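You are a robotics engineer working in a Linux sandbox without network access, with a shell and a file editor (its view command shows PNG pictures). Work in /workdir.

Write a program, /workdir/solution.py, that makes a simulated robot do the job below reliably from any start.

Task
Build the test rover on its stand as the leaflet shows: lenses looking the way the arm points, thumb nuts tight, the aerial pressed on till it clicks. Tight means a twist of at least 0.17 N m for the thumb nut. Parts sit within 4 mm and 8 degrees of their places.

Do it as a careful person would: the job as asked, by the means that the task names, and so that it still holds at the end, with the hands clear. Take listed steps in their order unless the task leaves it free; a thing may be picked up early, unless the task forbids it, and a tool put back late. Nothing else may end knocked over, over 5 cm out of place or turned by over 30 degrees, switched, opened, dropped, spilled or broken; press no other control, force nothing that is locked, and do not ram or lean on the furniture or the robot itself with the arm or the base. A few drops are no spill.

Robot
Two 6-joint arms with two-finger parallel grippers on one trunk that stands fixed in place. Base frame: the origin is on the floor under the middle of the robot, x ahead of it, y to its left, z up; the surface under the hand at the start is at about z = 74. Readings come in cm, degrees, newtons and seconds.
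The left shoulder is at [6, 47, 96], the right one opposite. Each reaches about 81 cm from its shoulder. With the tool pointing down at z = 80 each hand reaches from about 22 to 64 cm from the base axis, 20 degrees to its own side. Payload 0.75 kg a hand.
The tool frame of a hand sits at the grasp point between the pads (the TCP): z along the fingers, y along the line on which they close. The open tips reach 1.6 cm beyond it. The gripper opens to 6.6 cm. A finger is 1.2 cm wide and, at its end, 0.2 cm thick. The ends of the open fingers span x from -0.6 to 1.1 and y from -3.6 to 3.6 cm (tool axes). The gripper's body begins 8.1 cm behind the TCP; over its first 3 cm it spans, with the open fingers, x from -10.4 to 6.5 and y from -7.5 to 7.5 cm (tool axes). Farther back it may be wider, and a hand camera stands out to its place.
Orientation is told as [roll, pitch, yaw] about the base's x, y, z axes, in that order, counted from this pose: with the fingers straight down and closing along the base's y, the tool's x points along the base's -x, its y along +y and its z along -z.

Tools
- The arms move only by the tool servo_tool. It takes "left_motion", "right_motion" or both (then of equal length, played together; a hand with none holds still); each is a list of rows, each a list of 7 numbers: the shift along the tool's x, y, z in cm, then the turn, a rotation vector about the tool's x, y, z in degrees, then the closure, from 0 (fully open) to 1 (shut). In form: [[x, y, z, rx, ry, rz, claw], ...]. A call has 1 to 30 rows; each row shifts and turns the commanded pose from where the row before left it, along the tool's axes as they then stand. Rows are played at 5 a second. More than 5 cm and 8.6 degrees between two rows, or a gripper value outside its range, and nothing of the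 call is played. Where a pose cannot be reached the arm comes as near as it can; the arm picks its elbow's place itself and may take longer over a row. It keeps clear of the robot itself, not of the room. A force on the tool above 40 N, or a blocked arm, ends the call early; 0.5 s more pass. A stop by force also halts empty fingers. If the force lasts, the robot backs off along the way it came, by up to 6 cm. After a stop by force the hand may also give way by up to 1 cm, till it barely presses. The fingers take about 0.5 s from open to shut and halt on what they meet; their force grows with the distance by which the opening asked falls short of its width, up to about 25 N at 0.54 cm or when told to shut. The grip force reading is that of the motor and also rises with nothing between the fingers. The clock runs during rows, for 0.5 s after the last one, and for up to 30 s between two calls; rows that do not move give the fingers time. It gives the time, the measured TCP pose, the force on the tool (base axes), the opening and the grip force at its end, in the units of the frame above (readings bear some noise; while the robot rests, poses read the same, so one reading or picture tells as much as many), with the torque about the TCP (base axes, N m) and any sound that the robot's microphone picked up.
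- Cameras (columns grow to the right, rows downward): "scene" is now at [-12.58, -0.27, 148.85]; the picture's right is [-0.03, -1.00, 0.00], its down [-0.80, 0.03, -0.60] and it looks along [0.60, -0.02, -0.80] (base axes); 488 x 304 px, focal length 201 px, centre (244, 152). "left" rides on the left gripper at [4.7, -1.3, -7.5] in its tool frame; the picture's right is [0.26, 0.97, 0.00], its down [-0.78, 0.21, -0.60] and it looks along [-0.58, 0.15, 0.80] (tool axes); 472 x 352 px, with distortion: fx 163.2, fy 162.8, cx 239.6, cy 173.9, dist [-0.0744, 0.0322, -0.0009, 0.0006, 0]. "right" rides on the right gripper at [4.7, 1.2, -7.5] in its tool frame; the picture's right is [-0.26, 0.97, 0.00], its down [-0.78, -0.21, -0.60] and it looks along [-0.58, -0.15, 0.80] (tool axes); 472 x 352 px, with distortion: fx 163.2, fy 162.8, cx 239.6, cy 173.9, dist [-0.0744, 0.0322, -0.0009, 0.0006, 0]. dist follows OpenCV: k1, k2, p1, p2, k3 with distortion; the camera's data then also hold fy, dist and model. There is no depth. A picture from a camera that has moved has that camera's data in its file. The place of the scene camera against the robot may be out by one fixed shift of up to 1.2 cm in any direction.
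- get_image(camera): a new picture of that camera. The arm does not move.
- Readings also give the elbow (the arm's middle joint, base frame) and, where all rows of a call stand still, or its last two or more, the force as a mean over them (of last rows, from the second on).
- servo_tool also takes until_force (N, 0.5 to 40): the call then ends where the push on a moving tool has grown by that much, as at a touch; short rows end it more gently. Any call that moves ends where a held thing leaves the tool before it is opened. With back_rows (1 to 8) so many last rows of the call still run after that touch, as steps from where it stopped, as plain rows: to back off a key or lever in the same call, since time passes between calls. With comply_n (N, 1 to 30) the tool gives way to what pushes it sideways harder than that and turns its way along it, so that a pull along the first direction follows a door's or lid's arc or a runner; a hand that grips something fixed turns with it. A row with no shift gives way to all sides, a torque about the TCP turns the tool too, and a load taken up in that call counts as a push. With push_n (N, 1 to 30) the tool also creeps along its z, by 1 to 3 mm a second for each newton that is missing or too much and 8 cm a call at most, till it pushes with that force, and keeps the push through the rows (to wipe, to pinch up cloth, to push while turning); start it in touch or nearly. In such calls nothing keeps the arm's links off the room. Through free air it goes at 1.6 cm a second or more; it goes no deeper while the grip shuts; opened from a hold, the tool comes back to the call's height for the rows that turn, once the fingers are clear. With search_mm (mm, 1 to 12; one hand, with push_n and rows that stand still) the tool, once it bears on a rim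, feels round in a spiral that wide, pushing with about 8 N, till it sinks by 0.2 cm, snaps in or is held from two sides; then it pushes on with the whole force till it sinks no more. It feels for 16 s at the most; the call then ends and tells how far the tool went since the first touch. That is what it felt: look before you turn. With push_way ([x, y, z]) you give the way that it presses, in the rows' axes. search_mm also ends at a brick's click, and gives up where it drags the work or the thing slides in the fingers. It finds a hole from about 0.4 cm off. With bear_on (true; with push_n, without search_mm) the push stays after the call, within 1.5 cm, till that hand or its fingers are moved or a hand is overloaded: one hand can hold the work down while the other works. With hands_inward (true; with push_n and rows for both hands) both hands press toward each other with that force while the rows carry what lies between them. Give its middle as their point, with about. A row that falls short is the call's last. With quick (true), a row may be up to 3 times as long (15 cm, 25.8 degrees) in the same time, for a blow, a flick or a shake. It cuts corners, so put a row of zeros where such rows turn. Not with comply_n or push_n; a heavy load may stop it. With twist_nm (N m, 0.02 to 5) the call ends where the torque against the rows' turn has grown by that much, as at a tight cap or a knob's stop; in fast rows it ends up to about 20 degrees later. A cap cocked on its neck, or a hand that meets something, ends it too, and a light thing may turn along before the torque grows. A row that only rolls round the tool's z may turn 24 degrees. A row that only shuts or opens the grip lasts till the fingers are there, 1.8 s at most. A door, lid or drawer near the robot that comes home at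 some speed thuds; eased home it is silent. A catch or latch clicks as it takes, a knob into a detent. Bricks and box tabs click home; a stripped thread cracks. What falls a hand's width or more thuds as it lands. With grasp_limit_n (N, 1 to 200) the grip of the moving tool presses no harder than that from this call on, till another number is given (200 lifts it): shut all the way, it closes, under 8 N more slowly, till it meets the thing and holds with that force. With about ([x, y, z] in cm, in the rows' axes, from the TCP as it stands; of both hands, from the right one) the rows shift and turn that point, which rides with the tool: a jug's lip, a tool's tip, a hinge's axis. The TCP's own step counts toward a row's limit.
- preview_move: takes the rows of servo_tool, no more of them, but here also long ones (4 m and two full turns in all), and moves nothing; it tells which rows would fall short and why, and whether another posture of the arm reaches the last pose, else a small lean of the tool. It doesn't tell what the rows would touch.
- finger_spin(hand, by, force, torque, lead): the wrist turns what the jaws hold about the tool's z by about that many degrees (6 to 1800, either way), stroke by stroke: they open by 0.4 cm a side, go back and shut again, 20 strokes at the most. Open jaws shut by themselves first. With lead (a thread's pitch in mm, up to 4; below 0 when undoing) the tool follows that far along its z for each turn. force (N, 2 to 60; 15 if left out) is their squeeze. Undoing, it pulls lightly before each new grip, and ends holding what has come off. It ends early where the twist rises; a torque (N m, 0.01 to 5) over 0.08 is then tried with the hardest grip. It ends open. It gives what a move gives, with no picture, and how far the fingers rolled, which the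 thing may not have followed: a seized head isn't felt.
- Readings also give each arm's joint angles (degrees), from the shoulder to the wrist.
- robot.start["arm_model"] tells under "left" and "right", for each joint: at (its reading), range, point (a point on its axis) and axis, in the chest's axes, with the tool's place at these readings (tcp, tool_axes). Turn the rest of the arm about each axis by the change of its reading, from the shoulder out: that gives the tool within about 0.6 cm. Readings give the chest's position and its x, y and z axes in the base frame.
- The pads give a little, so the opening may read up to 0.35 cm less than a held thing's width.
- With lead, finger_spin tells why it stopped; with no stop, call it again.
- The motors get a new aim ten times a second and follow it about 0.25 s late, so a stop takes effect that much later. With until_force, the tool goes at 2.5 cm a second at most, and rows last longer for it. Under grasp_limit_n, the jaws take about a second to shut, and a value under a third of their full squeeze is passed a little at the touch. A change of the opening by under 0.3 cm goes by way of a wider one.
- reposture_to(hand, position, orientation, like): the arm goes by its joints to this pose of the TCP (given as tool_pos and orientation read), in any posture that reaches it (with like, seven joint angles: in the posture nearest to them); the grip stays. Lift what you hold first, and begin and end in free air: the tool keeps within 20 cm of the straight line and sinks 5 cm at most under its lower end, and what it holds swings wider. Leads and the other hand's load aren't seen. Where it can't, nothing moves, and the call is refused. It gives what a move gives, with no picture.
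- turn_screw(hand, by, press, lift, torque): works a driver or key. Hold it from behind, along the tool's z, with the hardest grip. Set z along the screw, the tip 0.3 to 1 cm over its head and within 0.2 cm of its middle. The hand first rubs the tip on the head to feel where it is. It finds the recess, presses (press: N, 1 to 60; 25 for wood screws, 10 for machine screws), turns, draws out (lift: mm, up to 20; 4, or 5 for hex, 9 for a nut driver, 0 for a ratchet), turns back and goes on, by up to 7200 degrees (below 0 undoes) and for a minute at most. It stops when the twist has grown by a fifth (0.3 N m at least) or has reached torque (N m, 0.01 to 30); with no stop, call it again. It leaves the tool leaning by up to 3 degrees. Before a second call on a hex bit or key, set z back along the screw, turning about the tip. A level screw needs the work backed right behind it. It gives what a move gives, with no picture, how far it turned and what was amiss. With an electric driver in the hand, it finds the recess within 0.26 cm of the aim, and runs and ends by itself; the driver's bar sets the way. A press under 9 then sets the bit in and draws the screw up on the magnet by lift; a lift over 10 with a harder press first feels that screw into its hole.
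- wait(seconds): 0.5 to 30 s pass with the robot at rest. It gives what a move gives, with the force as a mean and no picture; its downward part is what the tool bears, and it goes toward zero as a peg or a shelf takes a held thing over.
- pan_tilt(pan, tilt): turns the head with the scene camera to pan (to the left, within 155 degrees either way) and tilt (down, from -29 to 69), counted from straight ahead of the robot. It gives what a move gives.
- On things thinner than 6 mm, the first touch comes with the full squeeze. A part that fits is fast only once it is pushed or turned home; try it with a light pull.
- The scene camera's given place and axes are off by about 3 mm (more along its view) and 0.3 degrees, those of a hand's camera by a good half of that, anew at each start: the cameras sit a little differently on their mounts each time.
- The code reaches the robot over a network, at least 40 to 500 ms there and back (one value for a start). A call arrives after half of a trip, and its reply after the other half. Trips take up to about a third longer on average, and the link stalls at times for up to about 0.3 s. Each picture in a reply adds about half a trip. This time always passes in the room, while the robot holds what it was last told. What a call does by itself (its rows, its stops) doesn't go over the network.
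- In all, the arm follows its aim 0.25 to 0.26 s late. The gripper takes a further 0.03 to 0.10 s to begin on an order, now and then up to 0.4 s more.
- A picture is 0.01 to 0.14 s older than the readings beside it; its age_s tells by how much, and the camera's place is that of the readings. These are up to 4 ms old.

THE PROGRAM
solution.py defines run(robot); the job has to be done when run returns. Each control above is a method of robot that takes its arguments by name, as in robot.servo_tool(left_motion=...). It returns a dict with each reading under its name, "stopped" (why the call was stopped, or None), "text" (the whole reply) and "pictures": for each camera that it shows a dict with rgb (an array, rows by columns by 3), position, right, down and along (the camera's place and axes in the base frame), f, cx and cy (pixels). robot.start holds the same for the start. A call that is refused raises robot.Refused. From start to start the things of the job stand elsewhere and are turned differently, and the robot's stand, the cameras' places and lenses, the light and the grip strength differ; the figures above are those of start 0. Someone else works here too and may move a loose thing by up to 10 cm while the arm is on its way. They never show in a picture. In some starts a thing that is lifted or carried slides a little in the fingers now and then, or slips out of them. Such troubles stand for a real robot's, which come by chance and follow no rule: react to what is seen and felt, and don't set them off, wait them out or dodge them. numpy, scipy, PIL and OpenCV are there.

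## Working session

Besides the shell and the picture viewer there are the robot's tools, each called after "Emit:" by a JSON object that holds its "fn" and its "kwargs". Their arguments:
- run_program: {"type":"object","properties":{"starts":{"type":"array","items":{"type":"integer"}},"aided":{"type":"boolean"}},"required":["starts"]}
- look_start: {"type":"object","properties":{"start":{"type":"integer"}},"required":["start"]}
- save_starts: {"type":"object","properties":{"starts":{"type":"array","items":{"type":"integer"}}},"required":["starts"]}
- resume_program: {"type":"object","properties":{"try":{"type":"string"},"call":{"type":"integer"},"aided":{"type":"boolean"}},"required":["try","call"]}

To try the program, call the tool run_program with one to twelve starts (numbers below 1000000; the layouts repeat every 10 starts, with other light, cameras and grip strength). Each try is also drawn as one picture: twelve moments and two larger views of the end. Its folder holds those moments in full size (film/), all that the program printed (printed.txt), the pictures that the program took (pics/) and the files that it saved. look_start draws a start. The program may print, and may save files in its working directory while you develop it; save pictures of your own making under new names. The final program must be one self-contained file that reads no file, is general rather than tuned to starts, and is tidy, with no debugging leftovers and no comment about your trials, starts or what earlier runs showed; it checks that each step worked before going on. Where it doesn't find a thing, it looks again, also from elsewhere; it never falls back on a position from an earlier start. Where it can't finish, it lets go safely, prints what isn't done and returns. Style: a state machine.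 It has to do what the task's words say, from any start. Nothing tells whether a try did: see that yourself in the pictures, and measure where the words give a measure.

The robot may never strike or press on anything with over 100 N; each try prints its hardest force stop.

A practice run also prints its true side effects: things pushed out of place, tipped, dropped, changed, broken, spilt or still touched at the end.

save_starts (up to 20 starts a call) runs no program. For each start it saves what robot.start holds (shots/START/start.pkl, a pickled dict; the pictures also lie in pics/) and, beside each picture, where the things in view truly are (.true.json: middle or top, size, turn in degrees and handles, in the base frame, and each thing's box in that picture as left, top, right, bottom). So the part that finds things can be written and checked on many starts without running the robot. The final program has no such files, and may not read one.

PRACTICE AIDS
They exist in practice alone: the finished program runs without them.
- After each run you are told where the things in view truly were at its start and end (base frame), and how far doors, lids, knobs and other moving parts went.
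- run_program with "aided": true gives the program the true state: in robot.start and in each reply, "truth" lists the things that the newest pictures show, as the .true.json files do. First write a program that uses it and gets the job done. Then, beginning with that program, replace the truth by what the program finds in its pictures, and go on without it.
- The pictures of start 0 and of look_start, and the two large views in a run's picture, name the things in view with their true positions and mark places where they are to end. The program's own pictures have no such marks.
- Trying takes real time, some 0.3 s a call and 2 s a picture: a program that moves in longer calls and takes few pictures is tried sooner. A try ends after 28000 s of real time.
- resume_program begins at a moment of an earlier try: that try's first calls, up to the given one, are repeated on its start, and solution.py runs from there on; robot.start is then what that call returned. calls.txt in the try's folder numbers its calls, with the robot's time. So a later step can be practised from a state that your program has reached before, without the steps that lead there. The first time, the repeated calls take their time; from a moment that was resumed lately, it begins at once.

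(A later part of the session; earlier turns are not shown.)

```bash
cd /workdir; cat src/50_arm.py src/55_parts.py src/60_world.py
```

```text
# ---------------------------------------------------------------- the arms

UPPER_ARM, FOREARM, HAND, ELBOW_SET = 30.59, 30.0, 19.98, 11.25
LOWEST = np.array([-100, -95, 24, -165, 10, -168])
HIGHEST = np.array([100, 69, 150, 165, 121, 168])
JOINT_ENDS = LOWEST - 5, np.array([174, 69.9, 177, 174, 125.5, 174])
PARKED = np.array([0, -25, 100, 0, 100, 0.])
WIDE_OPEN = 6.6
# A joint stays this far behind its aim for friction, and by so much for each N m of weight.
FRICTION = np.array([0.3, 0.72, 0.45, 0.2, 0.12, 0.35])
MOST_BIAS = np.array([1.2, 1.8, 2.8, 1.2, 1.6, 1.2])
SAG = np.array([0, -0.15, -0.15, 0, -0.6, 0])
# A joint pulls with so many N m for each degree that it is off its aim.
STIFFNESS = np.array([1.2, 3, 3, 0.85, 1, 0.25])


def links(joints):
    """The frames of upper arm, forearm and tool, counted from the shoulder."""
    waist, shoulder, elbow, roll, wrist, spin = np.moveaxis(joints, -1, 0)
    upper = turn(EZ, waist) @ turn(EY, shoulder + ELBOW_SET)
    fore = upper @ shift(z=UPPER_ARM) @ turn(EY, elbow - ELBOW_SET) @ turn(EZ, roll)
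    return upper, fore, fore @ shift(z=FOREARM) @ turn(EY, wrist) @ turn(EZ, spin) @ shift(z=HAND)


def joints_for(tool):
    """The joint angles that bring the tool to a pose, or stretch the arm toward it."""
    x, y, z = np.moveaxis(tool[..., :3, 3] - HAND * tool[..., :3, 2], -1, 0)
    span = np.sqrt(x * x + y * y + z * z)
    waist, slant = np.arctan2(y, x), np.arccos(z / span)
    upper, fore = (np.arccos(np.clip((a * a + span * span - b * b) / (2 * a * span), -1, 1))
                   for a, b in ((UPPER_ARM, FOREARM), (FOREARM, UPPER_ARM)))
    upper, fore = slant - upper - np.radians(ELBOW_SET), slant + fore
    x, y, z = np.moveaxis(tool[..., :3, :3], (-2, -1), (0, 1))
    x, y = np.cos(waist) * x + np.sin(waist) * y, np.cos(waist) * y - np.sin(waist) * x
    x, z = np.cos(fore) * x - np.sin(fore) * z, np.sin(fore) * x + np.cos(fore) * z
    return np.degrees(np.stack([waist, upper, fore - upper, np.arctan2(y[2], x[2]),
                                np.arccos(np.clip(z[2], -1, 1)), np.arctan2(z[1], -z[0])], -1))


def loads(joints):
    """The torques of the arm's own weight on its joints, in N m."""
    waist, shoulder, elbow, roll, wrist, _ = np.radians(np.moveaxis(joints, -1, 0))
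    out, up = np.sin(shoulder + elbow), np.cos(shoulder + elbow)
    on_elbow = 3.4 * out + 0.8 * (out * np.cos(wrist) + up * np.sin(wrist) * np.cos(roll))
    return np.stack([0 * waist, on_elbow + 5.7 * np.sin(shoulder + np.radians(ELBOW_SET)), on_elbow,
                     -0.8 * out * np.sin(wrist) * np.sin(roll),
                     0.8 * (up * np.sin(wrist) + out * np.cos(wrist) * np.cos(roll)), 0 * waist], -1)


def strain(joints):
    """A cost that grows toward the ends of the joints' ranges, and is endless beyond them."""
    room = np.minimum(joints - LOWEST, HIGHEST - joints)
    cost = (np.maximum(1 - room / (10, 8, 24, 60, 15, 25), 0) ** 2).sum(-1)
    return np.where(room.min(-1) > 0, 4 * cost, np.inf)


def finger_balls():
    balls = []
    for z in (1.5, 1.1, 0.6, 0, -0.7, -1.5, -2.5, -3.7, -5.2, -7):
        radius, half = min(0.12 + 0.155 * (1.65 - z), 1.3), min(0.6 + 0.31 * (1.65 - z), 2.85)
        balls += [(0.25 + side * (half - radius), 1.15 * radius, z, 1.15 * radius) for side in (-1, 0, 1)]
    return np.array(balls)


FINGER_BALLS = finger_balls()
HAND_BALLS = np.array(
    [(x, 2.2 * y, -9, 1.2) for x in (-2.1, 1.2) for y in (-3, -2, -1, 1, 2, 3)]
    + [(-0.45, 2.7 * y, -10.6, 2.6) for y in (-2, -1, 1, 2)]
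    + [(5.2, y, -9.2, 1.5) for y in (-1.3, 1.3)] + [(-8.3, y, -11.8, 3.1) for y in (-1, 1)]
    + [(-4.6, 0, -12.5, 3), (0, 0, -13.5, 4), (0, 0, -17, 3.8), (0, 0, -20, 3.8)])
FOREARM_BALLS = np.array([(0, 0, z, 3.8) for z in (0, 5, 10, 15, 20, 25)])


def hand_balls(width):
    """Balls (x, y, z, radius) that cover the hand at this opening, in the tool's frame."""
    finger = FINGER_BALLS + (0, width / 2, 0, 0)
    return np.vstack([finger, finger * (1, -1, 1, 1), HAND_BALLS])


def camera_pose(picture):
    axes = np.transpose([picture["right"], picture["down"], picture["along"]])
    return frame(Rotation.from_matrix(axes).as_matrix(), picture["position"])


class Arm:
    """One arm: its readings, and the errors by which its true pose differs from them.

    The rows of `errors` are the joints' offsets, their give under load, and twists of the arm's
    root, of the camera on its mount and of the tool. The last holds only near the present posture.
    """

    DRIFT = spread(0.35, 0.1)
    DOUBT = block_diag(np.diag([1, 1, 1, 9, 4, 7]), np.diag([1e-6, 0.01, 0.03, 0.5, 0.5, 1e-6]),
                       spread(0.5, 1.1), spread(0.2, 0.17), DRIFT)

    def __init__(self, side, start, base):
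        self.side, self.shoulder = side, shift(6, 47 if side == "left" else -47, 96)
        self.root, self.errors = base @ self.shoulder, np.zeros((5, 6))
        self.read(start)
        self.mount = inverse(self.shoulder @ links(self.joints)[2]) @ camera_pose(start["pictures"][side])
        self.aim, self.claw, self.bias = self.joints, 0.0, np.zeros(6)
        self.seen_at, self.adrift = self.joints, True
        self.part = self.grip = None

    def read(self, reply):
        angles = Rotation.from_euler("xyz", reply[self.side + "_orientation"], degrees=True)
        tool = frame(angles.as_matrix() * (-1, 1, -1), reply[self.side + "_tool_pos"])
        self.joints = joints_for(inverse(self.shoulder) @ tool)
        self.width = reply[self.side + "_gripper_width"]

    def read_picture(self, picture):
        self.joints = joints_for(inverse(self.shoulder) @ camera_pose(picture) @ inverse(self.mount))

    def frames(self, joints, errors=None):
        """The true frames of forearm, tool and camera on the bench."""
        offsets, give, root, mount, drift = np.moveaxis(self.errors if errors is None else errors, -2, 0)
        _, fore, tool = links(joints + offsets + give * loads(joints))
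        root = self.root @ screw(root)
        tool = root @ tool @ screw(drift)
        return root @ fore, tool, tool @ self.mount @ screw(mount)

    @property
    def tool(self):
        return self.frames(self.joints)[1]

    def solve(self, tool):
        """The readings at which the tool truly has this pose on the bench."""
        offsets, give, root, _, drift = self.errors
        joints = joints_for(inverse(self.root @ screw(root)) @ tool @ inverse(screw(drift))) - offsets
        joints -= give * loads(joints)
        return (joints + 180) % 360 - 180

    def aim_for(self, joints, change):
        """The aim that brings joints, which move by this change, to these angles."""
        return joints + SAG * loads(joints) + self.bias + FRICTION * np.tanh(change / (0.3 * FRICTION))

    @property
    def lean(self):
        """How far the aim is from the middle of the band in which friction holds the joints."""
        return self.aim - self.aim_for(self.joints, 0)

    def learn_bias(self, change):
        """Takes note of where a motion through free air has left the joints."""
        moved = abs(change) > 0.3 * FRICTION
        expected = np.where(moved, FRICTION * np.sign(change), np.clip(self.lean, -FRICTION, FRICTION))
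        self.bias = np.clip(self.bias + self.lean - expected, -MOST_BIAS, MOST_BIAS)

    def sway(self, link, pivot):
        """How the tool (1) or the camera (2) twists about a pivot with each of the errors."""
        nudged = self.errors + 1e-5 * np.eye(30).reshape(30, 5, 6)
        motions = self.frames(self.joints, nudged)[link] @ inverse(self.frames(self.joints)[link])
        return np.c_[motions[:, (2, 0, 1), (1, 2, 0)], carry(motions, pivot) - pivot].T / 1e-5

    def slack(self):
        """The doubt of a held part's pose, in the tool's axes: it may slide, and turn about the pads."""
        gearing = np.eye(6)
        gearing[3:, :3] = skew((0.3, 0, 0.7) - carry(inverse(self.grip), self.part.shape.middle))
        return gearing @ spread((2, 3, 3), (0.14, 0.07, 0.14)) @ gearing.T

    def balls(self, joints, laden=False):
        """Centres and radii of balls that cover hand and forearm and, if laden, what the hand holds."""
        fore, tool, _ = self.frames(joints)
        hand = hand_balls(self.width)
        if laden and self.part:
            hand = np.vstack([hand, np.pad(carry(inverse(self.grip), self.part.shape.hull), ((0, 0), (0, 1)))])
        return (np.concatenate([carry(tool, hand[:, :3]), carry(fore, FOREARM_BALLS[:, :3])], -2),
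                np.r_[hand[:, 3], FOREARM_BALLS[:, 3]])


# ---------------------------------------------------------------- the parts and the leaflet's steps

# A place where two fingers can hold a part: its middle, the line of closing, its width and a cost.
Hold = namedtuple("Hold", "point line width cost")
PAD = shift(-0.3, 0, 0)
PLAY = 1.1
# The cost of a hold with the very tips, for where there is no room for any other.
LAST_RESORT = 5.5


def across(line, width, points, cost=0):
    return [Hold(np.array(point, float), line, width, cost) for point in points]


def around(width, points, cost=0, step=15, slant=0):
    lines = (turn(EZ, np.arange(0, 360 if slant else 180, step)) @ turn(EY, slant))[:, :3, 0]
    return [hold for line in lines for hold in across(line, width, points, cost)]


class Kind:
    """A kind of part: how it can be held, the turn that leaves it the same, and how deep it goes in.

    It may stand safely on the mat, have holders, or stay proud of its place till it is driven home.
    """

    def __init__(self, name, solids, holds, same_after, depth, stands=False, homes=(), proud=0):
        self.name, self.shape, self.holds = name, Shape(solids), holds
        self.twins, self.round = turn(EZ, np.arange(0, 360, same_after)), same_after < 90
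        self.thinnest = min(hold.width for hold in holds)
        self.depth, self.stands, self.homes, self.proud = depth, stands, list(homes), proud

    def at_home(self, pose):
        return any(norm((home - pose)[:3, 3]) < 0.5 and pose[2, 2] > 0.99 for home in self.homes)

    @cached_property
    def grips(self):
        """Poses of the tool in the part's frame, with the widths and costs of these grips."""
        poses, widths, costs, alone = [], [], [], [Body(self.name, self.shape, np.eye(4))]

        def touches(tools, width):
            balls = hand_balls(width)
            return clearance(alone, carry(tools, balls[:, :3]), balls[:, 3] * 1.1, 0.5) < 0.05

        for hold, (depth, cost) in itertools.product(self.holds, ((0.2, 0), (0.7, 0.5), (1.2, 1.5))):
            if hold.cost == LAST_RESORT and depth < 1:
                continue
            tilts = np.arange(0, 360, 7.5 if len(self.holds) <= 12 or hold.cost in (0, LAST_RESORT) else 15)
            closing = frame(position=hold.point) @ inverse(upright(hold.line)) @ turn(EX, (90, -90))
            tools = (closing[:, None] @ turn(EY, tilts) @ PAD @ shift(z=-depth)).reshape(-1, 4, 4)
            tools = tools[~touches(tools, hold.width + 0.4)]
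            errors = frame(position=[(0.45, 0, 0.2), (-0.35, 0, 0.2)])[:, None]
            tight = touches(tools @ errors, hold.width + 0.4).any(0) | touches(tools, hold.width + PLAY + 0.4)
            poses += list(tools)
            widths += [hold.width] * len(tools)
            costs += list(hold.cost + cost + 3 * tight)
        return np.array(poses), np.array(widths), np.array(costs, float)


class Part(Body):
    def __init__(self, kind, pose):
        super().__init__(kind.name, kind.shape, pose)
        self.kind, self.job, self.fast, self.shunned = kind, None, not kind.proud, []
        self.misses = self.moves = self.pushes = 0


CHASSIS = Kind("chassis", chassis_model(),
               across(EY, 0.3, [(x, y * 4.85, 3.3) for x in (-2.6, 2.6) for y in SIDES])
               + across(EX, 0.3, [(x * 9.85, y * 2.7, 3.3) for x in SIDES for y in SIDES], 4), 360, 1.1, True)
LEG = Kind("wheel leg", leg_model(),
           around(2.15, [(0, -3.9, 1.1)]) + across(EZ, 2.7, [(0, -4.1, 0.5)], 2)
           + across(EY, 2.7, [(1.6 * x, -3.9, 1.6 * z - 4.8) for x, z, _ in turn(EZ, range(0, 360, 45))[:, :3, 0]], 3),
           360, 2.0, homes=[shift(4 + 0.8 * x, y, 8.27) @ turn(EZ, 90 * x) for x in SIDES for y in (24, 32, 40)])
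BATTERY = Kind("battery", battery_model(),
               across(EY, 3.6, [(0, 0, 1.9)]) + across(EY, 3.6, [(x * 1.9, 0, 2.3) for x in (-1, 0, 1)], 1.5)
               + across(EZ, 2.9, [(x * 1.9, 0, 1.43) for x in (-1, 0, 1)], 2), 180, 0.7, True)
COMPUTER = Kind("computer", computer_model(),
                across(EY, 4.2, [(0, 0, 1.5)]) + across(EX, 5.2, [(0, 0, 1.5)], 1)
                + across(EY, 4.2, [(x * 1.5, 0, 1.9) for x in (-1, 0, 1)], 1.5) + across(EX, 5.2, [(0, 0, 1.9)], 2)
                + across(EZ, 2.9, [(0, 0, 1.43)], 2), 180, 0.7, True)
CORER = Kind("coring arm", arm_model(),
             around(1.8, [(0, -2.1, 1.2)]) + around(1.8, [(0, -6, 1)], 3, 30)
             + across(EZ, 2.85, [(0, -2.1, 0.83)], 1) + across(EX, 1.3, [(0, -0.3, 0.3)], 4), 360, 1.9,
             homes=shift(-17, -14, 3.14) @ turn(EZ, range(0, 360, 90)))
DECK = Kind("deck", deck_model(),
            across(EX, 2.65, [(0, 0, 1.4)]) + across(EY, 2.3, [(0, 0, 1.4)])
            + across(EZ, 0.35, [(x * 3.6, y * 5.7, 0.19) for x in SIDES for y in SIDES], 6), 360, 1.9, True)
NUT = Kind("thumb nut", nut_model(), around(2.45, [(0, 0, 1.2)]) + around(2.45, [(0, 0, 1.45)], 2)
           + around(2.5, [(0, 0, 1.45)], LAST_RESORT, slant=15) + across(EZ, 1.8, [(0, 0, 0.9)], 5),
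           30, 0.95, True, proud=0.46)
WING = Kind("solar wing", wing_model(),
            across(EX, 3, [(0, 0, 0.9)]) + across(EY, 2.1, [(0, 0, 1.1)], 1)
            + across(EZ, 0.2, [(x * 5.1, y, 0.36) for x in SIDES for y in (-2.3, -4)] + [(0, -6, 0.36)], 5),
            360, 1.4,
            homes=[shift(0.38 * x - 5.3, y, 1.65) @ turn(EZ, 90 * x) for x in SIDES for y in (-24.5, -39)])
MAST = Kind("mast", mast_model(),
            around(1.4, [(0, 0, 4)], 0, 30) + around(1.4, [(0, 0, 8.4)], 1, 30)
            + around(1.8, [(0, 0, 10.1)], 3, 45), 90, 1.5, homes=[shift(-17, 16)])
WHIP = Kind("red aerial", whip_model(),
            around(1.55, [(0, 0, 1.1)]) + around(0.4, [(0, 0, 4.5)], 6, 30), 30, 0.65, homes=[shift(-17, -8)], proud=0.25)
DISH = Kind("dish", dish_model(), around(1.35, [(0, 0, 2.5)]) + around(5, [(0, 0, 4.3)], 2, 30), 30, 1.3,
            homes=[shift(-17, -1)])
HEAD = Kind("camera head", head_model(),
            across(EX, 2.8, [(0, 0, 2.7)], 1) + across(EY, 5.4, [(0, 0, 2.3)])
            + across(EX, 3.6, [(0.4, y * 1.7, 2.3) for y in SIDES], 2)
            + across(EZ, 2, [(0, y * 2, 2.26) for y in SIDES], 3), 360, 1.2, True)

# A part's place: the kind of part that it goes onto (none for the stand), and its pose on that.
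Job = namedtuple("Job", "kind onto x y z yaw")
LEAFLET = [
    [Job(CHASSIS, None, *STAND_AT, 4.5, -90)],
    [Job(LEG, CHASSIS, x, y * 5.53, 3.88, 90 + 90 * y) for x in (-7.8, 0, 7.8) for y in SIDES],
    [Job(BATTERY, CHASSIS, -4, 0, 0.4, 0), Job(COMPUTER, CHASSIS, 3.8, 0, 0.4, 0)],
    [Job(CORER, CHASSIS, 10.53, 0, 3.88, 90)],
    [Job(DECK, CHASSIS, 0, 0, 4.49, 0)],
    [Job(NUT, CHASSIS, x * 8.6, 0, 4.87, 0) for x in SIDES],
    [Job(WING, DECK, 0, y * 5.38, 1.78, 90 + 90 * y) for y in SIDES],
    [Job(MAST, DECK, 5, -3, 0.4, 0), Job(WHIP, DECK, -4.5, -3.4, 0.4, 0), Job(DISH, DECK, -4.5, 3.02, 0.4, 0)],
    [Job(HEAD, MAST, 0, 0, 10.4, 0)]]


# ---------------------------------------------------------------- what the robot believes

RESTING = spread((0.4, 0.4, 2), (0.15, 0.15, 0.07))
PER_PICTURE = spread(0.15, 0.015)


class World:
    """The poses of the parts and the errors of the arms, with their joint doubt (a Kalman filter)."""

    def __init__(self, arms, base=np.eye(4)):
        self.fixed = [Body(model.__name__, Shape(model()), np.eye(4))
                      for model in (table_model, stand_model, rack_model, holders_model)]
        self.beyond = [Body("beyond", Shape([solid], 5), np.eye(4)) for solid in keep_out(base)]
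        self.arms, self.parts, self.slots, self.doubt = arms, [], {}, np.zeros((0, 0))
        for arm in arms:
            self.restart(arm, arm.DOUBT)

    def restart(self, thing, doubt):
        """Gives a thing a doubt that is not bound up with that of others."""
        if thing not in self.slots:
            self.slots[thing] = slice(len(self.doubt), len(self.doubt) + len(doubt))
            self.doubt = block_diag(self.doubt, doubt)
        slot = self.slots[thing]
        self.doubt[slot], self.doubt[:, slot] = 0, 0
        self.doubt[slot, slot] = doubt

    def add(self, part, doubt):
        self.parts.append(part)
        self.restart(part, doubt)

    def remove(self, part):
        gone = self.slots.pop(part)
        self.parts.remove(part)
        self.doubt = np.delete(np.delete(self.doubt, gone, 0), gone, 1)
        for thing, slot in self.slots.items():
            if slot.start > gone.start:
                self.slots[thing] = slice(slot.start - 6, slot.stop - 6)

    def lacks(self, kind):
        return sum(job.kind is kind for step in LEAFLET for job in step) - sum(part.kind is kind for part in self.parts)

    @property
    def fitted(self):
        return sorted((part for part in self.parts if part.job), key=lambda part: part.kind is not CHASSIS)

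    @property
    def loose(self):
        return [part for part in self.parts if not part.job]

    def open_steps(self):
        done = [part.job for part in self.fitted if part.fast]
        return list(filter(None, ([job for job in step if job not in done] for step in LEAFLET)))

    def open_jobs(self, kind=None):
        return [job for step in self.open_steps() for job in step if kind in (None, job.kind)]

    def seat(self, job):
        """The pose that a job's part is to have."""
        if job is None:
            return np.eye(4)
        under = next((other for step in LEAFLET for other in step if other.kind is job.onto), None)
        base = next((part.pose for part in self.fitted if part.job == under), self.seat(under))
        return base @ shift(job.x, job.y, job.z) @ turn(EZ, job.yaw)

    def nearest_seat(self, job, pose):
        seats = self.seat(job) @ job.kind.twins
        if job.kind.round:
            local = inverse(seats[0]) @ pose
            return seats[0] @ turn(EZ, np.degrees(np.arctan2(local[1, 0], local[0, 0])))
        return seats[angle_between(seats, pose).argmin()]

    def sits(self, part, job):
        seat = self.nearest_seat(job, part.pose)
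        off = (part.pose - seat)[:3, 3]
        off[2] -= np.clip(off[2], -0.2, 0 if part.fast else part.kind.proud)
        return norm(off) < 0.3 and angle_between(part.pose, seat) < 6.5

    def ghost(self, job):
        return Part(job.kind, self.seat(job))

    def ghosts_before(self, kind):
        """What has yet to go onto the rover before it is this kind's turn."""
        steps = itertools.takewhile(lambda step: all(job.kind is not kind for job in step), self.open_steps())
        return [self.ghost(job) for step in steps for job in step]

    def loosen(self, parts, doubt):
        """Allows for a motion that the parts may have made together."""
        gearing = np.zeros((len(self.doubt), 6))
        for part in parts:
            gearing[self.slots[part]] = np.eye(6)
            gearing[self.slots[part]][3:, :3] = skew(parts[0].centre - part.centre)
        self.doubt += gearing @ doubt @ gearing.T

    def holder(self, part):
        return next((arm for arm in self.arms if part and arm.part is part), None)

    def other(self, arm):
        return self.arms[arm is self.arms[0]]

    def obstacles(self, *without):
        return self.fixed + self.beyond + [part for part in self.parts if part not in without]

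    def room(self, arm, joints, enough, other_at=None):
        """The least gap round an arm and its load, for each set of joint angles."""
        other, (centres, radii) = self.other(arm), arm.balls(joints, True)
        others, sizes = other.balls(other.joints if other_at is None else other_at)
        gaps = clearance(self.obstacles(arm.part), centres, radii, enough)
        for n in np.flatnonzero(cdist(centres[:, 0], others).min(1) < 35):
            gaps[n] = min(gaps[n], (cdist(centres[n], others) - sizes - radii[:, None]).min())
        return gaps

    def follow_hands(self):
        for arm in self.arms:
            if arm.part:
                arm.part.pose = arm.tool @ inverse(arm.grip)

    def forget_drift(self, arm):
        kept = np.exp(-0.02 - abs(arm.joints - arm.seen_at).max() / 60)
        slot = slice(self.slots[arm].stop - 6, self.slots[arm].stop)
        arm.errors[-1] *= kept
        self.doubt[slot] *= kept
        self.doubt[:, slot] *= kept
        self.doubt[slot, slot] += (1 - kept ** 2) * arm.DRIFT
        arm.seen_at = arm.joints

    def view_from(self, arm, picture):
        arm.read_picture(picture)
        for each in self.arms:
            self.forget_drift(each)
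        self.follow_hands()
        _, tool, camera = arm.frames(arm.joints)
        view, other = View(picture, camera), self.other(arm)
        view.hide_balls(*other.balls(other.joints))
        view.hide_fingers(inverse(tool) @ camera, arm.width)
        return view

    def observe(self, arm, view):
        """Learns from a hand's picture. Gives its contour, or None where it fits nowhere."""
        first = Contour(view, self.fixed + self.parts, (), 1, 6)
        counts = np.bincount(first.owner, minlength=len(first.bodies))[len(self.fixed):]
        parts = [part for part, count in zip(self.parts, counts) if count > 8]
        gearing = np.zeros((6 + 6 * len(parts), len(self.doubt)))
        gearing[:6, self.slots[arm]] = arm.sway(2, view.centre)
        for rows, part in zip(gearing[6:].reshape(-1, 6, len(self.doubt)), parts):
            holder = self.holder(part)
            rows[:, self.slots[part]] = np.kron(np.eye(2), holder.tool[:3, :3] if holder else np.eye(3))
            if holder:
                rows[:, self.slots[holder]] = holder.sway(1, part.centre)
        tries = []
        for extra in (0, 0.05, 0.3, 0.3, 1):
            doubt = self.doubt.copy()
            doubt[self.slots[arm], self.slots[arm]] += extra * arm.DOUBT
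            before = gearing @ doubt @ gearing.T + np.kron(np.eye(1 + len(parts)), PER_PICTURE)
            fit = Fit([view] + parts, before)
            contour = fit.run(first)
            tries.append((contour.backing()[0] - 0.05 * (extra > 0), view.pose, doubt, before, fit, contour))
            fit.undo()
            if tries[-1][0] > 0.65:
                break
        backing, pose, doubt, before, fit, contour = max(tries, key=lambda found: found[0])
        if backing < 0.5:
            return None
        gain = doubt @ gearing.T @ fit.stiffness
        doubt -= gain @ (before - fit.doubt) @ gain.T
        view.pose, self.doubt = pose, (doubt + doubt.T) / 2
        self.correct(gain @ fit.twists)
        for part in parts:
            backing, count = contour.backing(part)
            if count > 20:
                part.misses = part.misses + (backing < 0.35) if backing < 0.55 else 0
        return contour

    def correct(self, change):
        for part in self.parts:
            holder, twist = self.holder(part), change[self.slots[part]]
            if holder:
                holder.grip = holder.grip @ inverse(screw(twist, carry(inverse(holder.grip), part.shape.middle)))
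            else:
                part.pose = screw(twist, part.centre) @ part.pose
        for arm in self.arms:
            arm.errors += change[self.slots[arm]].reshape(5, 6)
        self.follow_hands()
```

```bash
cd /workdir; cat src/70_plan.py src/75_move.py
```

```text
# ---------------------------------------------------------------- planning

STAND_OFF = 6
HERE, SEAT, REST, AIR = range(4)
Station = namedtuple("Station", "role pose cost")
# One hand takes the part with this grip and opening, and brings it to the station.
Stage = namedtuple("Stage", "arm grip width station")


class Trouble(Exception):
    """A step did not work."""


def lift_for(world, part, pose):
    """How far a part has to go up from a pose till it is clear of all else."""
    heights = np.arange(3, 9)
    points = carry(frame(position=np.outer(heights, EZ)) @ pose, part.shape.hull)
    return heights[(clearance(world.obstacles(part), points, 0, 1.5) - 0.1 * heights).argmax()]


def hand_gaps(bodies, tools, widths, enough=1):
    centres = hand_balls(0)[:, :3] + np.multiply.outer(widths, (hand_balls(1) - hand_balls(0))[:, :3])
    return clearance(bodies, carry(tools, centres), hand_balls(0)[:, 3], enough)


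def crowding(gaps, least=0.05):
    return np.where(gaps > least, 4 * np.clip(1 - gaps, 0, 1) ** 3, np.inf)


def resting_poses(world, part, least, ghosts=(), lying=False):
    """Poses in which a part can be left on the mat with at least this much room round it."""
    shape, poses, (beds, chances) = part.shape, [], part.shape.beds
    bed = np.eye(4) if part.kind.stands and not lying else beds[(beds[:, 2, :3] @ part.pose[2, :3] + 2 * chances).argmax()]
    beds = turn(EZ, np.arange(0, 360 / len(part.kind.twins) if bed[2, 2] == 1 else 360, 45)) @ shift(*-carry(bed, shape.middle)[:2]) @ bed
    bodies = world.obstacles(part)[1:] + list(ghosts)
    for y, bed in itertools.product(range(-42, 43, 6), beds):
        spots = frame(position=[(x, y + d, 0) for x in range(-20, 10 if abs(y) > 26 else 3, 2) for d in (-2, 0, 2)]) @ bed
        points = carry(spots, shape.hull)
        room = clearance(bodies, np.concatenate([points, points + 3 * EZ], 1), 0, 5)
        room = np.minimum(room, 3 * np.minimum(points[..., :2] - MAT_SPAN[0], MAT_SPAN[1] - points[..., :2]).min((1, 2)))
        if room.max() > least:
            poses.append(spots[room.argmax()])
    return poses


def vacant(world, part, poses):
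    """Those of the poses that no other loose part is near."""
    others = [other for other in world.loose if other is not part]
    return [twin for pose in poses if clearance(others, carry(pose, part.shape.edges), 0, 1) > 0.5
            for twin in pose @ part.kind.twins]


class Planner:
    """Finds the cheapest way for a part to one of its seats, by way of other grips where need be.

    Between two grips the part stands on the mat or goes from hand to hand. Costs are first
    guessed from reach alone; those along the best way are then worked out, till it stays the best.
    """

    def __init__(self, world, part, seats=(), ghosts=()):
        self.world, self.part, self.holder = world, part, world.holder(part)
        self.bodies, self.ghosts, self.seats = world.obstacles(part), list(ghosts), len(seats)
        self.grips, self.widths, self.grip_costs = part.kind.grips
        for grip in part.shunned:
            unlike = angle_between(self.grips, grip) / 30 + norm(self.grips[:, :3, 3] - grip[:3, 3], axis=1) / 3
            self.grip_costs = self.grip_costs + 4 * np.exp(-unlike ** 2)
        if self.holder:
            self.grips = np.concatenate([self.grips, [self.holder.grip]])
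            self.widths, self.grip_costs = np.r_[self.widths, self.holder.width], np.r_[self.grip_costs, np.inf]
        self.stations, self.costs = [], np.zeros((0, 2, len(self.grips)), np.float32)
        self.checked, self.paired = set(), set()
        self.add([Station(HERE, part.pose, 0)] + [Station(SEAT, seat, 0) for seat in seats])

    def add(self, stations):
        self.stations += stations
        guesses = [[self.guess(arm, station) for arm in self.world.arms] for station in stations]
        self.costs = np.concatenate([self.costs, np.float32(guesses)])

    def guess(self, arm, station):
        tools, costs = station.pose @ self.grips, np.full(len(self.grips), np.inf)
        if station.role == AIR:
            fitting = tools[:, :3, 2] @ unit((self.world.other(arm).root - arm.root)[:3, 3]) > 0.45
            costs[fitting] = 0
        else:
            sight = unit(tools[:, :3, :3] @ arm.mount[:3, 3])[:, 2]
            fitting = (tools[:, 2, 2] < 0.1) & (sight > 0)
            costs[fitting] = (2 * (1 - sight ** 2) + 2 * (1 + tools[:, 2, 2]) + abs(tools[:, 2, 1]))[fitting]
        costs[fitting] += strain(arm.solve(tools[fitting]))
        return costs

    def check(self, index):
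        """Works out the costs at a station, with the ways in and out and what stands round it."""
        station = self.stations[index]
        bodies = self.bodies + (self.ghosts if station.role == SEAT or not self.seats else [])
        lift = 0 if station.role == AIR else lift_for(self.world, self.part, station.pose)
        for arm, costs in zip(self.world.arms, self.costs[index]):
            live = np.flatnonzero(np.isfinite(costs))
            tools, gaps = station.pose @ self.grips[live], np.ones(len(live))
            least = np.where(np.isfinite(self.grip_costs[live]), 0.05, -0.3)
            joints, openings = arm.solve(tools), np.minimum(self.widths[live] + PLAY, WIDE_OPEN)
            for back, up in ((0, 0), (STAND_OFF, 0), (0, lift), (2, 0), (4, 0), (0, lift / 2)):
                now = np.flatnonzero((gaps > least) & np.isfinite(costs[live]))
                moved = shift(z=up) @ tools[now] @ shift(z=-back)
                gaps[now] = np.minimum(gaps[now], hand_gaps(bodies, moved, openings[now]))
                there = arm.solve(moved)
                swing = abs(there - joints[now]).max(1)
                costs[live[now]] += 0.15 * strain(there) + np.where(swing < 50, 0, np.inf)
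            costs[live] += crowding(gaps, least)
        self.checked.add(index)

    @cached_property
    def pairs(self):
        """The costs of two grips at once."""
        points, ways = np.float32(self.grips[:, :3, 3]), np.float32(self.grips[:, :3, 2])
        facing = ways @ ways.T
        return np.where((cdist(points, points) > 2.5) & (facing < 0.3), 1 + facing, np.float32(np.inf))

    def pair(self, giver):
        own = hand_balls(self.widths[giver] + PLAY)
        for taker in np.flatnonzero(np.isfinite(self.pairs[giver])):
            other = hand_balls(self.widths[taker] + PLAY)
            gaps = cdist(carry(self.grips[giver], own[:, :3]), carry(self.grips[taker], other[:, :3]))
            self.pairs[giver, taker] += crowding((gaps - own[:, 3:] - other[:, 3]).min() / 2.5, 0.3)
        self.paired.add(giver)

    def stopovers(self):
        shape, bodies = self.part.shape, self.bodies
        kind = self.part.kind
        seats = [self.world.seat(job) for job in self.world.open_steps()[0] if job.kind is kind]
        rests = (resting_poses(self.world, self.part, 1.5) if kind.stands
                 else vacant(self.world, self.part, kind.homes + (seats if len(seats) > 1 else [])))
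        stations = [Station(REST, pose, 5) for pose in rests]
        if kind.stands and self.part.pose[2, 2] < 0.7:
            stations += [Station(REST, pose, 7) for pose in resting_poses(self.world, self.part, 2.5, lying=True)]
        if kind is NUT:
            return stations
        middle = (self.world.arms[0].root + self.world.arms[1].root)[:3, 3] / 2
        for ahead, height, yaw in ((30, 15, 0), (34, 16, 45), (38, 20, 22), (32, 23, 67)):
            for rotation in Rotation.create_group("O").as_matrix():
                pose = (shift(middle[0] + ahead, middle[1], height) @ turn(EZ, yaw) @ turn(EY, yaw / 2)
                        @ frame(rotation) @ shift(*-shape.middle))
                if clearance(bodies, carry(pose, shape.hull), 0, 3) > 2.5:
                    stations.append(Station(AIR, pose, 8 + height / 10))
        return stations

    def regrip(self, held):
        """From the costs of holding the part, those after a regrip, and where each comes from."""
        arrive, found = self.costs + held, []
        spots = np.unique(np.round(carry(self.grips, 0.7 * EZ) / 3), axis=0, return_inverse=True)[1]
        for index, station in enumerate(self.stations):
            if station.role == REST:
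                found.append((index, *np.unravel_index(arrive[index].argmin(), held.shape)))
            for side in (0, 1) if station.role == AIR else ():
                live = np.flatnonzero(np.isfinite(arrive[index, side]))
                live = live[np.argsort(arrive[index, side, live])]
                found += [(index, side, grip) for grip in live[np.sort(np.unique(spots[live], return_index=True)[1])[:4]]]
        after, origins = np.full_like(held, np.inf), np.zeros(held.shape + (3,), int)
        for index, side, grip in found:
            costs = self.costs[index] + (arrive[index, side, grip] + self.stations[index].cost)
            if self.stations[index].role == AIR:
                costs[side], costs[1 - side] = np.inf, costs[1 - side] + self.pairs[grip]
            better = costs < after
            after[better], origins[better] = costs[better], (index, side, grip)
        return after + np.float32(self.grip_costs), origins

    def cheapest(self, regrips):
        """The cost of the best way with so many regrips, and its stations, arms and grips."""
        while True:
            held, trail = self.costs[0] + np.float32(self.grip_costs), []
            if self.holder:
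                held[:], held[self.world.arms.index(self.holder), -1] = np.inf, 0
            for _ in range(regrips):
                held, origins = self.regrip(held)
                trail.append(origins)
            totals = self.costs[1:1 + self.seats] + held
            if np.isinf(totals).all():
                return np.inf, []
            way = [np.add(np.unravel_index(totals.argmin(), totals.shape), (1, 0, 0))]
            for origins in reversed(trail):
                way.insert(0, origins[tuple(way[0][1:])])
            stations = {index for index, _, _ in way} - self.checked
            givers = {grip for index, _, grip in way if self.stations[index].role == AIR} - self.paired
            if not stations and not givers:
                return totals.min(), way
            for index in stations:
                self.check(index)
            for giver in givers:
                self.pair(giver)

    def route(self, most=3):
        """The cost and the stages of the best way."""
        best = np.inf, []
        if not self.holder:
            self.check(0)
        for regrips in range(most + 1):
            if regrips == 1:
                self.add(self.stopovers())
            best = min(best, self.cheapest(regrips), key=lambda found: found[0])
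            if best[0] < 15 * (regrips + 1):
                break
        return best[0], [Stage(self.world.arms[side], self.grips[grip], self.widths[grip], self.stations[index])
                         for index, side, grip in best[1]]


def pick_cost(world, part, pose):
    """The cost of taking a part from a pose when its turn has come."""
    ghosts, planner = world.ghosts_before(part.kind), Planner(world, Part(part.kind, pose))
    gone = [other for other in world.loose if any(other.kind is ghost.kind for ghost in ghosts)]
    planner.bodies = world.obstacles(part, *gone) + ghosts
    planner.check(0)
    return (planner.costs[0] + planner.grip_costs).min()


def in_the_way(world, part):
    """Whether a loose part would hinder the steps before its own, or be shut in by them."""
    gap = clearance(world.ghosts_before(part.kind), carry(part.pose, part.shape.edges), 0, 6)
    return gap < 0.6 or gap < 6 and pick_cost(world, part, part.pose) > 11


def rake_line(world, nut):
    """A frame just behind a nut at the back of the stand. Its x leads to the nearest place that a hand gets at."""
    x, y, z = nut.centre
    places = [(np.clip(x, 9.5, 10) if z > 0.5 else x, y + side * far) for far in range(4, 32, 3) for side in SIDES]
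    to_x, to_y = next((place for place in places if abs(place[1]) < 24
                       and pick_cost(world, nut, shift(place[0] - x, place[1] - y) @ nut.pose) < 8), (10, -22))
    return shift(x, y, max(z - 0.3, 0.3)) @ turn(EZ, np.degrees(np.arctan2(to_y - y, to_x - x))) @ shift(-2.8)


def free_path(world, arm, goal):
    """Joint angles by way of which an arm gets to the goal without touching anything."""
    def shortfall(stops):
        joints = np.vstack([np.linspace(a, b, 3 + int((abs(b - a) / (1.5, 1.5, 2, 4, 4, 8)).sum()))
                            for a, b in zip(stops, stops[1:])])
        gaps = world.room(arm, joints, 2.5)
        gone = np.r_[0, norm(np.diff(arm.balls(joints, True)[0], axis=0), axis=2).mean(1).cumsum()]
        return (np.minimum(np.minimum(gaps[0] + 0.2 * gone, gaps[-1] + 0.2 * (gone[-1] - gone)), 2.5) - gaps).max()

    start, up = arm.joints, np.array([0, -1, -0.3, 0, 0, 0])
    ways = [[start, goal]] + [[start, start + a * up, goal + b * up, goal] for a, b in sorted(
        itertools.product((3, 7, 12, 20), repeat=2), key=sum)]
    ways += [[start] + [np.clip(end + RANDOM.uniform(0, 15) * up + RANDOM.normal(0, (5, 4, 8, 10, 12, 10)),
                                LOWEST, HIGHEST) for end in (start, goal)] + [goal] for _ in range(60)]
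    shortfalls = []
    for way in ways:
        shortfalls.append(shortfall(way))
        if shortfalls[-1] < 0.3:
            break
    if min(shortfalls) > 1.8:
        raise Trouble("no free path")
    return ways[np.argmin(shortfalls)][1:]


def vantage(world, arm, point, distance, before=()):
    """Joint angles from which the hand's camera has a clear sight of a point, away from places before.

    The other arm is taken to make room, unless it holds something.
    """
    directions = unit(EZ + RANDOM.normal(0, (0.4, 0.4, 0), (120, 3)) * RANDOM.choice((1, 3), (120, 1)))
    eyes, rays = point + distance * directions, point + directions[:, None] * np.c_[3:int(distance)]
    other = world.other(arm)
    other_at = other.joints if other.part else PARKED
    others, sizes = other.balls(other_at)
    hidden = ((clearance(world.obstacles(arm.part, other.part), rays, 0, 1) < 0.5)
              | [(cdist(ray, others) - sizes).min() < 1 for ray in rays])
    costs = 5 * hidden + (sum(7 * np.exp(-norm(eyes - eye, axis=1) / 14) for eye in before) + 5 * (1 - directions[:, 2]))
    cameras = np.array([shift(*eye) @ inverse(upright(direction)) for eye, direction in zip(eyes, directions)])
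    tools = cameras[:, None] @ turn(EZ, range(0, 360, 20)) @ turn(EX, 158) @ inverse(arm.mount)
    joints = arm.solve(tools)
    costs = (costs[:, None] + strain(joints) + abs(joints - arm.joints).max(-1) / 60 + 3 * tools[..., 0, 1] ** 2
             + np.where(tools[..., 2, 3] > distance / 2, 0, np.inf)).ravel()
    for goal in joints.reshape(-1, 6)[np.argsort(costs)[:np.isfinite(costs).sum()]]:
        if world.room(arm, goal[None], 3, other_at)[0] > 2.5:
            return goal
    return None


def widest_swing(world, nut, opening):
    """The arm, and its tool's poses about the nut, for the best clockwise stroke round the nut's axis."""
    found = []
    for arm, tilt in itertools.product(world.arms, range(-60, 61, 10)):
        height = -0.1 + 0.85 * np.cos(np.radians(tilt)) + 0.7 * abs(np.sin(np.radians(tilt)))
        grips = shift(z=height) @ turn(EZ, -np.arange(0, 720, 6)) @ turn(EY, 180 + tilt) @ PAD @ shift(z=-0.8)
        tools = shift(*nut.pose[:3, 3]) @ grips
        joints = arm.solve(tools)
        good = ((strain(joints) < 4) & (abs(np.gradient(joints, axis=0)).max(1) < 16)
                & (hand_gaps(world.obstacles(nut), shift(z=0.2) @ tools, opening) > 0.25))
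        ends = np.flatnonzero(np.diff(np.r_[0, good, 0])).reshape(-1, 2)
        found += [(min(last - first, 40) - abs(tilt) / 8, arm, grips[first:last][:46]) for first, last in ends]
    merit, arm, grips = max(found, key=lambda swing: swing[0], default=(0, None, ()))
    if len(grips) < 5:
        raise Trouble("no room to turn the nut")
    return arm, grips


# ---------------------------------------------------------------- moving


class Stopped(Trouble):
    """The robot has ended a motion early."""


def claw_for(width):
    return float(np.clip(0.988 - width / 6.76, 0, 1))


def straight(arm, start, end):
    """Joint angles along the straight way between two poses of the tool."""
    twists = np.outer(np.linspace(0, 1, 10), twist_between(start, end, start[:3, 3]))
    path = arm.solve(screw(twists, start[:3, 3]) @ start)
    if abs(np.diff(path, axis=0)).max() > 25:
        raise Trouble("out of reach")
    return path


class Mover:
    """The robot's controls, in terms of true poses on the bench."""

    def __init__(self, robot, world):
        self.robot, self.world, self.reply, self.clicked = robot, world, None, False

    def call(self, control, **arguments):
        self.reply = getattr(self.robot, control)(**arguments)
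        for sound in re.findall("snap|click|pop", " ".join(re.findall("heard:.*", self.reply["text"]))):
            self.clicked = sound != "pop"
        for arm in self.world.arms:
            arm.read(self.reply)
        self.world.follow_hands()

    def anchor(self, arm):
        """Gives the arm an aim that is known exactly, which relative rows alone cannot."""
        arm.bias, arm.adrift = np.zeros(6), False
        arm.aim = np.clip(arm.aim_for(arm.joints, 0), *JOINT_ENDS)
        tool = arm.shoulder @ links(arm.aim)[2]
        angles = Rotation.from_matrix(tool[:3, :3] * (-1, 1, -1)).as_euler("xyz", degrees=True)
        self.call("reposture_to", hand=arm.side, position=tool[:3, 3].tolist(), orientation=angles.tolist())

    def send(self, arm, aims, claws=None, **options):
        """Takes the arm's aim through these joint angles, a row for each."""
        aims, rows = np.vstack([arm.aim, np.clip(aims, *JOINT_ENDS)]), []
        claws = np.broadcast_to(arm.claw if claws is None else claws, len(aims) - 1)
        poses, longest = links(aims)[2], 2.95 if options.get("quick") else 0.98
        for step, claw in zip(inverse(poses[:-1]) @ poses[1:], claws):
            twist = twist_between(np.eye(4), step, np.zeros(3))
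            count = 1 + int(max(norm(twist[3:]) / 5, np.degrees(norm(twist[:3])) / 8.6) / longest)
            rows += [np.r_[twist[3:] @ rotation_by(twist[:3] * n / count) / count, np.degrees(twist[:3]) / count,
                           claw].tolist() for n in range(count)]
        for first in range(0, len(rows), 30):
            self.call("servo_tool", **{arm.side + "_motion": rows[first:first + 30]}, **options)
            arm.aim, arm.claw = aims[-1], claws[-1]
            if "stopped in row" in self.reply["text"] or "out of reach" in self.reply["text"] or self.reply["stopped"]:
                arm.aim, arm.adrift = arm.joints, True
                if arm.part and "left the tool" in self.reply["text"]:
                    arm.part.misses, arm.part = 2, None
                raise Stopped(self.reply["stopped"] or "the arm fell short")

    def trace(self, arm, paths, pace=1.0, free=True, **options):
        """Follows paths of joint angles one after the other, easing into and out of each."""
        joints = [arm.joints[None]]
        for path, pace in zip(paths, np.broadcast_to(pace, len(paths))):
            poses = links(path)[2]
            lengths = np.r_[0, np.maximum(norm(np.diff(poses[:, :3, 3], axis=0), axis=1) / 4,
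                                          angle_between(poses[1:], poses[:-1]) / 8).cumsum()] / pace
            speeds = np.ones(int(lengths[-1]) + 2)
            speeds[[0, -1]] = 0.4
            marks = speeds.cumsum() * lengths[-1] / speeds.sum()
            joints.append(np.transpose([np.interp(marks, lengths, column) for column in path.T]))
        joints = np.vstack(joints)
        changes = joints[1:] - joints[np.maximum(np.arange(len(joints) - 1) - 1, 0)]
        changes[-1] = joints[-1] - paths[-1][len(paths[-1]) // 2]
        self.send(arm, arm.aim_for(joints[1:], changes), **options)
        if free:
            arm.learn_bias(changes[-1])

    def travel(self, arm, joints):
        if arm.adrift:
            self.anchor(arm)
        stops = [arm.joints] + free_path(self.world, arm, joints)
        self.trace(arm, [np.linspace(a, b, 20) for a, b in zip(stops, stops[1:])])

    def slide(self, arm, tool, pace=0.3, free=True):
        """Moves the tool along a straight line."""
        self.trace(arm, [straight(arm, arm.tool, tool)], pace, free)

    def settle(self, arm, tool, point, back, within, tries):
        """Backs off and comes again till a point that rides with the tool is near enough to its place.

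        Friction swallows small corrections, but it stops the joints alike if they come the same way.
        """
        for _ in range(tries):
            if norm(twist_between(tool, arm.tool, point)[3:] / within) < 1:
                return
            behind = shift(*back) @ tool
            self.trace(arm, [straight(arm, arm.tool, behind), straight(arm, behind, tool)], 0.2)
        if norm(twist_between(tool, arm.tool, point)[3:]) > 0.7:
            raise Trouble("something is in the way")

    def press(self, arm, point, newtons):
        """Leans straight down on a point with this much more force."""
        torques = -newtons / 100 * np.degrees(arm.sway(1, point)[5, :6])
        self.send(arm, np.linspace(arm.aim, arm.aim + torques / STIFFNESS, 3 + int(abs(newtons) / 4))[1:])

    def wiggle(self, arm, radius, turns=3):
        """Lets the wrist lead the tool round in a spiral, out and back in."""
        angles = np.arange(1, 6 * turns + 1) * np.pi / 3
        sizes = np.degrees(radius / HAND) * np.sin(angles / turns / 2) ** 2
        swing = np.zeros((len(angles), 6))
        swing[:, 3] = sizes * np.cos(angles) / max(np.sin(np.radians(arm.joints[4])), 0.4)
        swing[:, 4] = sizes * np.sin(angles)
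        swing[:, 5] = 2 * sizes * np.sin(1.5 * angles)
        self.send(arm, arm.aim + swing)

    def open(self, arm, width):
        if abs(claw_for(width) - arm.claw) > 0.05:
            self.send(arm, [arm.aim], claw_for(width))

    def park(self, arm):
        if abs(arm.joints - PARKED)[:3].max() > 8:
            self.travel(arm, np.r_[PARKED[:5], arm.joints[5]])

    def withdraw(self, arm):
        """Takes a hand that is among things the way that clears them best."""
        if not arm.part and arm.claw == 1:
            self.open(arm, arm.width + PLAY)
        if self.world.room(arm, arm.joints[None], 3)[0] < 1.5:
            back = -arm.tool[:3, 2]
            ways = unit([EZ, back, EZ + back] if arm.part else [back, EZ + back, EZ])
            paths = np.clip(arm.solve(frame(position=ways[:, None] * np.c_[:6]) @ arm.tool), *JOINT_ENDS)
            merits = [self.world.room(arm, path, 3).mean() - 0.2 * n - abs(path - arm.joints).max() / 100
                      for n, path in enumerate(paths)]
            self.trace(arm, [paths[np.argmax(merits)]], 0.3)

    def look(self, arm):
        picture = self.robot.get_image(camera=arm.side)["pictures"][arm.side]
        return self.world.observe(arm, self.world.view_from(arm, picture))
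```

```bash
cd /workdir; cat src/78_scout.py; cat dev/dry.py; cat dev/lg dev/sm
```

```text
class Scout:
    """Looks for parts with the hands' cameras, and adds them to the world."""

    BY_SIZE = CHASSIS, DECK, WING, LEG, BATTERY, COMPUTER, CORER, DISH, MAST, WHIP, HEAD, NUT
    ROUND = (-16, 10), (4, 12), (4, 38), (-6, 26), (-16, 40)

    def __init__(self, mover):
        self.mover, self.world, self.hints = mover, mover.world, []

    def view(self, point, distance, before=(), arms=None):
        """A list with the contour of one new view of a point, or an empty one."""
        def effort(arm):
            return norm(arm.root[:3, 3] - point) + 0.3 * norm(arm.tool[:3, 3] - point)

        for arm in sorted(arms or self.world.arms, key=effort):
            goal = vantage(self.world, arm, point, distance, [contour.view.centre for contour in before])
            if goal is not None:
                if not self.world.other(arm).part:
                    self.mover.park(self.world.other(arm))
                self.mover.travel(arm, goal)
                if not arm.part:
                    self.mover.open(arm, WIDE_OPEN)
                return list(filter(None, [self.mover.look(arm)]))
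        return []

    def admit(self, part, sighting):
        part.pose, part.misses = sighting.pose, 0
        self.world.add(part, 4 * sighting.doubt + spread(0.5, 0.05))

    def sweep(self):
        """Looks over the whole bench for all that is missing."""
        views = [view for side in (1, -1) for x, y in self.ROUND
                 for view in self.view(RANDOM.normal((x, side * y, 1), (1, 2, 0)), 31)]
        evidence = [Evidence(seen.view, self.world.obstacles()) for seen in views]
        for kind in self.BY_SIZE if views else ():
            while self.world.lacks(kind):
                sighting = sight(kind, evidence)
                if not (sighting and sighting.sure):
                    self.hints += [Part(kind, sighting.pose)] if sighting else []
                    break
                self.admit(Part(kind, None), sighting)
                for each in evidence:
                    each.cover(self.world.parts[-1])

    def follow_up(self):
        """Looks closely where a part was half seen, and where one that was known is no longer seen."""
        self.hints += [part for part in self.world.parts if part.misses > 1 and not part.job]
        while self.hints:
            hint = self.hints.pop()
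            if hint in self.world.parts or self.world.lacks(hint.kind):
                self.inspect(hint)

    def inspect(self, part):
        """Looks afresh, from several sides, for a part near the place that it had. Tells whether it is found."""
        if part in self.world.parts:
            self.world.remove(part)
        views, evidence, sighting = [], [], None
        for distance in (18, 16, 17, 30) if part.kind is NUT else (24, 25, 27, 33):
            near = sighting and sighting.sure
            views += self.view(carry(sighting.pose if near else part.pose, part.shape.middle), distance, views)
            evidence += [Evidence(seen.view, self.world.obstacles()) for seen in views[len(evidence):]]
            if len(views) > 1:
                sighting = sight(part.kind, evidence, [part.pose])
                if sighting and sighting.sure and (near or sighting.backing > 0.8 and sighting.pose[2, 2] > 0.9):
                    break
        if sighting and sighting.sure:
            self.admit(part, sighting)
        return part in self.world.parts

    def find_in_hand(self, arm, views):
        """Tries other ways in which the part may lie between the fingers. Tells whether one fits better."""
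        part, evidence = arm.part, [Evidence(seen.view, self.world.obstacles(arm.part)) for seen in views]
        pads = arm.tool @ inverse(PAD) @ shift(z=0.6)
        slips = RANDOM.normal(0, (0.03, 0.5, 0.06, 0.4, 0.02, 0.5), (3000, 6)) * RANDOM.uniform(0.2, 1.5, (3000, 1))
        poses = pads @ screw(slips) @ inverse(pads) @ part.pose
        poses = distinct(part.kind, poses[np.argsort(-evidence[0].quick_scores(part.shape, poses))], 4, 8)
        poses = [*poses, *flipped(part.shape, part.pose)]
        kept, *others = (examine(part.kind, pose, spread(3, 0.15), evidence) for pose in (part.pose, *poses))
        best = max(others, key=lambda sighting: sighting.score)
        if best.backing < max(kept.backing + 0.1, 0.6) or best.score < kept.score:
            return False
        part.pose, arm.grip = best.pose, inverse(best.pose) @ arm.tool
        return True
# dry.py layouts : plans the whole job without a robot
from harness import *
NUTS={0:[(11.9,1.9),(7.7,-11.7)],1:[(8.2,8.3),(-.7,47)],2:[(9.2,2.2),(-23.1,20.1,1)],3:[(10.7,-11),(-24,7.7,1)],4:[(-24.6,9.3),(9.9,2.8)],5:[(8.2,-4.8),(-25.2,25.9)],6:[(10.4,.7),(9.2,9.5)],7:[(1.5,47.8),(10.6,-14.5)],8:[(7.8,12)],9:[(-7.6,14.2),(-12.2,14.7)]}
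FOUND={0:'018_start10',1:'019_start11',2:'019_start12',4:'018_start14',5:'018_start15',6:'018_start16',9:'018_start19'}
start=pickle.load(open('/workdir/shots/0/start.pkl','rb'))
import harness; harness.say=lambda *a:None
class No:
    def __getattr__(s,k): return lambda *a,**k:True
def dry(s):
    b=Builder(None); b.world=w=world_of(s,start); b.scout=b.mover=No()
    for p in list(w.parts):
        if p.kind is NUT or s in FOUND: w.remove(p)
    if s in FOUND:
        for n,T in pickle.load(open('/workdir/runs/%s/found.pkl'%FOUND[s],'rb')):
            if n!='thumb nut': w.add(Part(KINDS[n],T),RESTING)
    if 1:
        for n in NUTS[s]: w.add(Part(NUT,shift(n[0],n[1],ground_under(np.array(n[:2])))@(shift(z=1.22)@turn(EY,90) if n[2:] else np.eye(4))),RESTING)
        if w.lacks(WHIP): w.add(Part(WHIP,shift(-17,-8)),RESTING)
    st=b.choose; out=[]
    while st not in(b.finish,):
        try:
            if st==b.search:
                out.append('MISSING '+b.job.kind.name); p=Part(b.job.kind,w.seat(b.job)); p.job=b.job; p.fast=True; w.add(p,RESTING); st=b.choose
            elif st==b.pick:
                r=b.route; c=(b.route_to_seat(b.part,b.job)[0] if b.purpose==FIT else 0)
                out.append('%s%s %s%s'%(['','*','RAKE '][b.purpose],b.part.name.split()[-1],'>'.join('%s%.0f%s'%(x.arm.side[0],np.degrees(np.arccos(np.clip(-(x.station.pose@x.grip)[2,2],-1,1))),' _^'[x.station.role-1].strip()) for x in r),'(%.0f)'%c if c>14 else ''))
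                if b.purpose==RAKE:
                    n=b.stranded
                    while n.pushes<8 and pick_cost(w,n,n.pose)>=9: n.pose=shift(*6*rake_line(w,n)[:3,0])@n.pose; n.pushes+=1
                    out[-1]+=' x%d%s'%(n.pushes,n.centre[:2].round())
                else:
                    b.part.pose=r[-1].station.pose
                    if b.purpose==FIT: b.part.job=b.job; b.part.fast=True
                    else: out[-1]+='@%d,%d'%tuple(b.part.centre[:2])
                st=b.choose
            else: st=st()
        except Trouble as t:
            out.append('TROUBLE %s %s'%(b.part.name,b.part.centre.round())); b.part.moves+=1; st=b.choose
            if b.purpose==FIT and b.part.moves>2: b.part.pose=w.seat(b.job); b.part.job=b.job; b.part.fast=True
    print(s,', '.join(out),flush=True)
if __name__=='__main__':
    for s in sys.argv[1:]: dry(int(s))
def upto(s,kind):
    import t2
    w=t2.world(s)
    for g,job in zip(w.ghosts_before(kind),w.open_jobs()):
        p=next((p for p in w.loose if p.kind is g.kind),None)
        if p is None: w.add(g,RESTING); p=g
        p.pose=g.pose; p.job=job; p.fast=True
    return w
def show(r): return '%.1f '%r[0]+'>'.join('%s%.0f%s w%.1f'%(x.arm.side[0],np.degrees(np.arccos(np.clip(-(x.station.pose@x.grip)[2,2],-1,1))),' _^'[x.station.role-1].strip(),x.width) for x in r[1])
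#!/bin/bash
# lg run from to
d=$(ls -d /workdir/runs/${1%%s*}*start${1##*s} | tail -1)
awk -v a=$2 -v b=$3 '{n=substr($1,2)+0} /^\[/ && n>=a && n<=b' $d/printed.txt | sed -E 's/^\[([0-9]+) [0-9]+s [0-9]+s\]/\1/; s/ +/ /g; s/\[ /[/g; s/ \]/]/g; s/([ [-])0\.([0-9])/\1.\2/g' | cut -c1-${4:-170}
#!/bin/bash
# sm run : short summary of a run
cd /workdir/dev; ./lg $1 ${2:-0} ${3:-99999} 150 | grep -E "TROUBLE|TEXT|SEATED|END|SEARCH|in_hand True|${4:-XXX}" | grep -v "stops so far"
d=$(ls -d /workdir/runs/${1%%s*}*start${1##*s} | tail -1); grep -v "^\[" $d/printed.txt | grep -v "^ *$" | tail -${5:-7} | cut -c1-160
```

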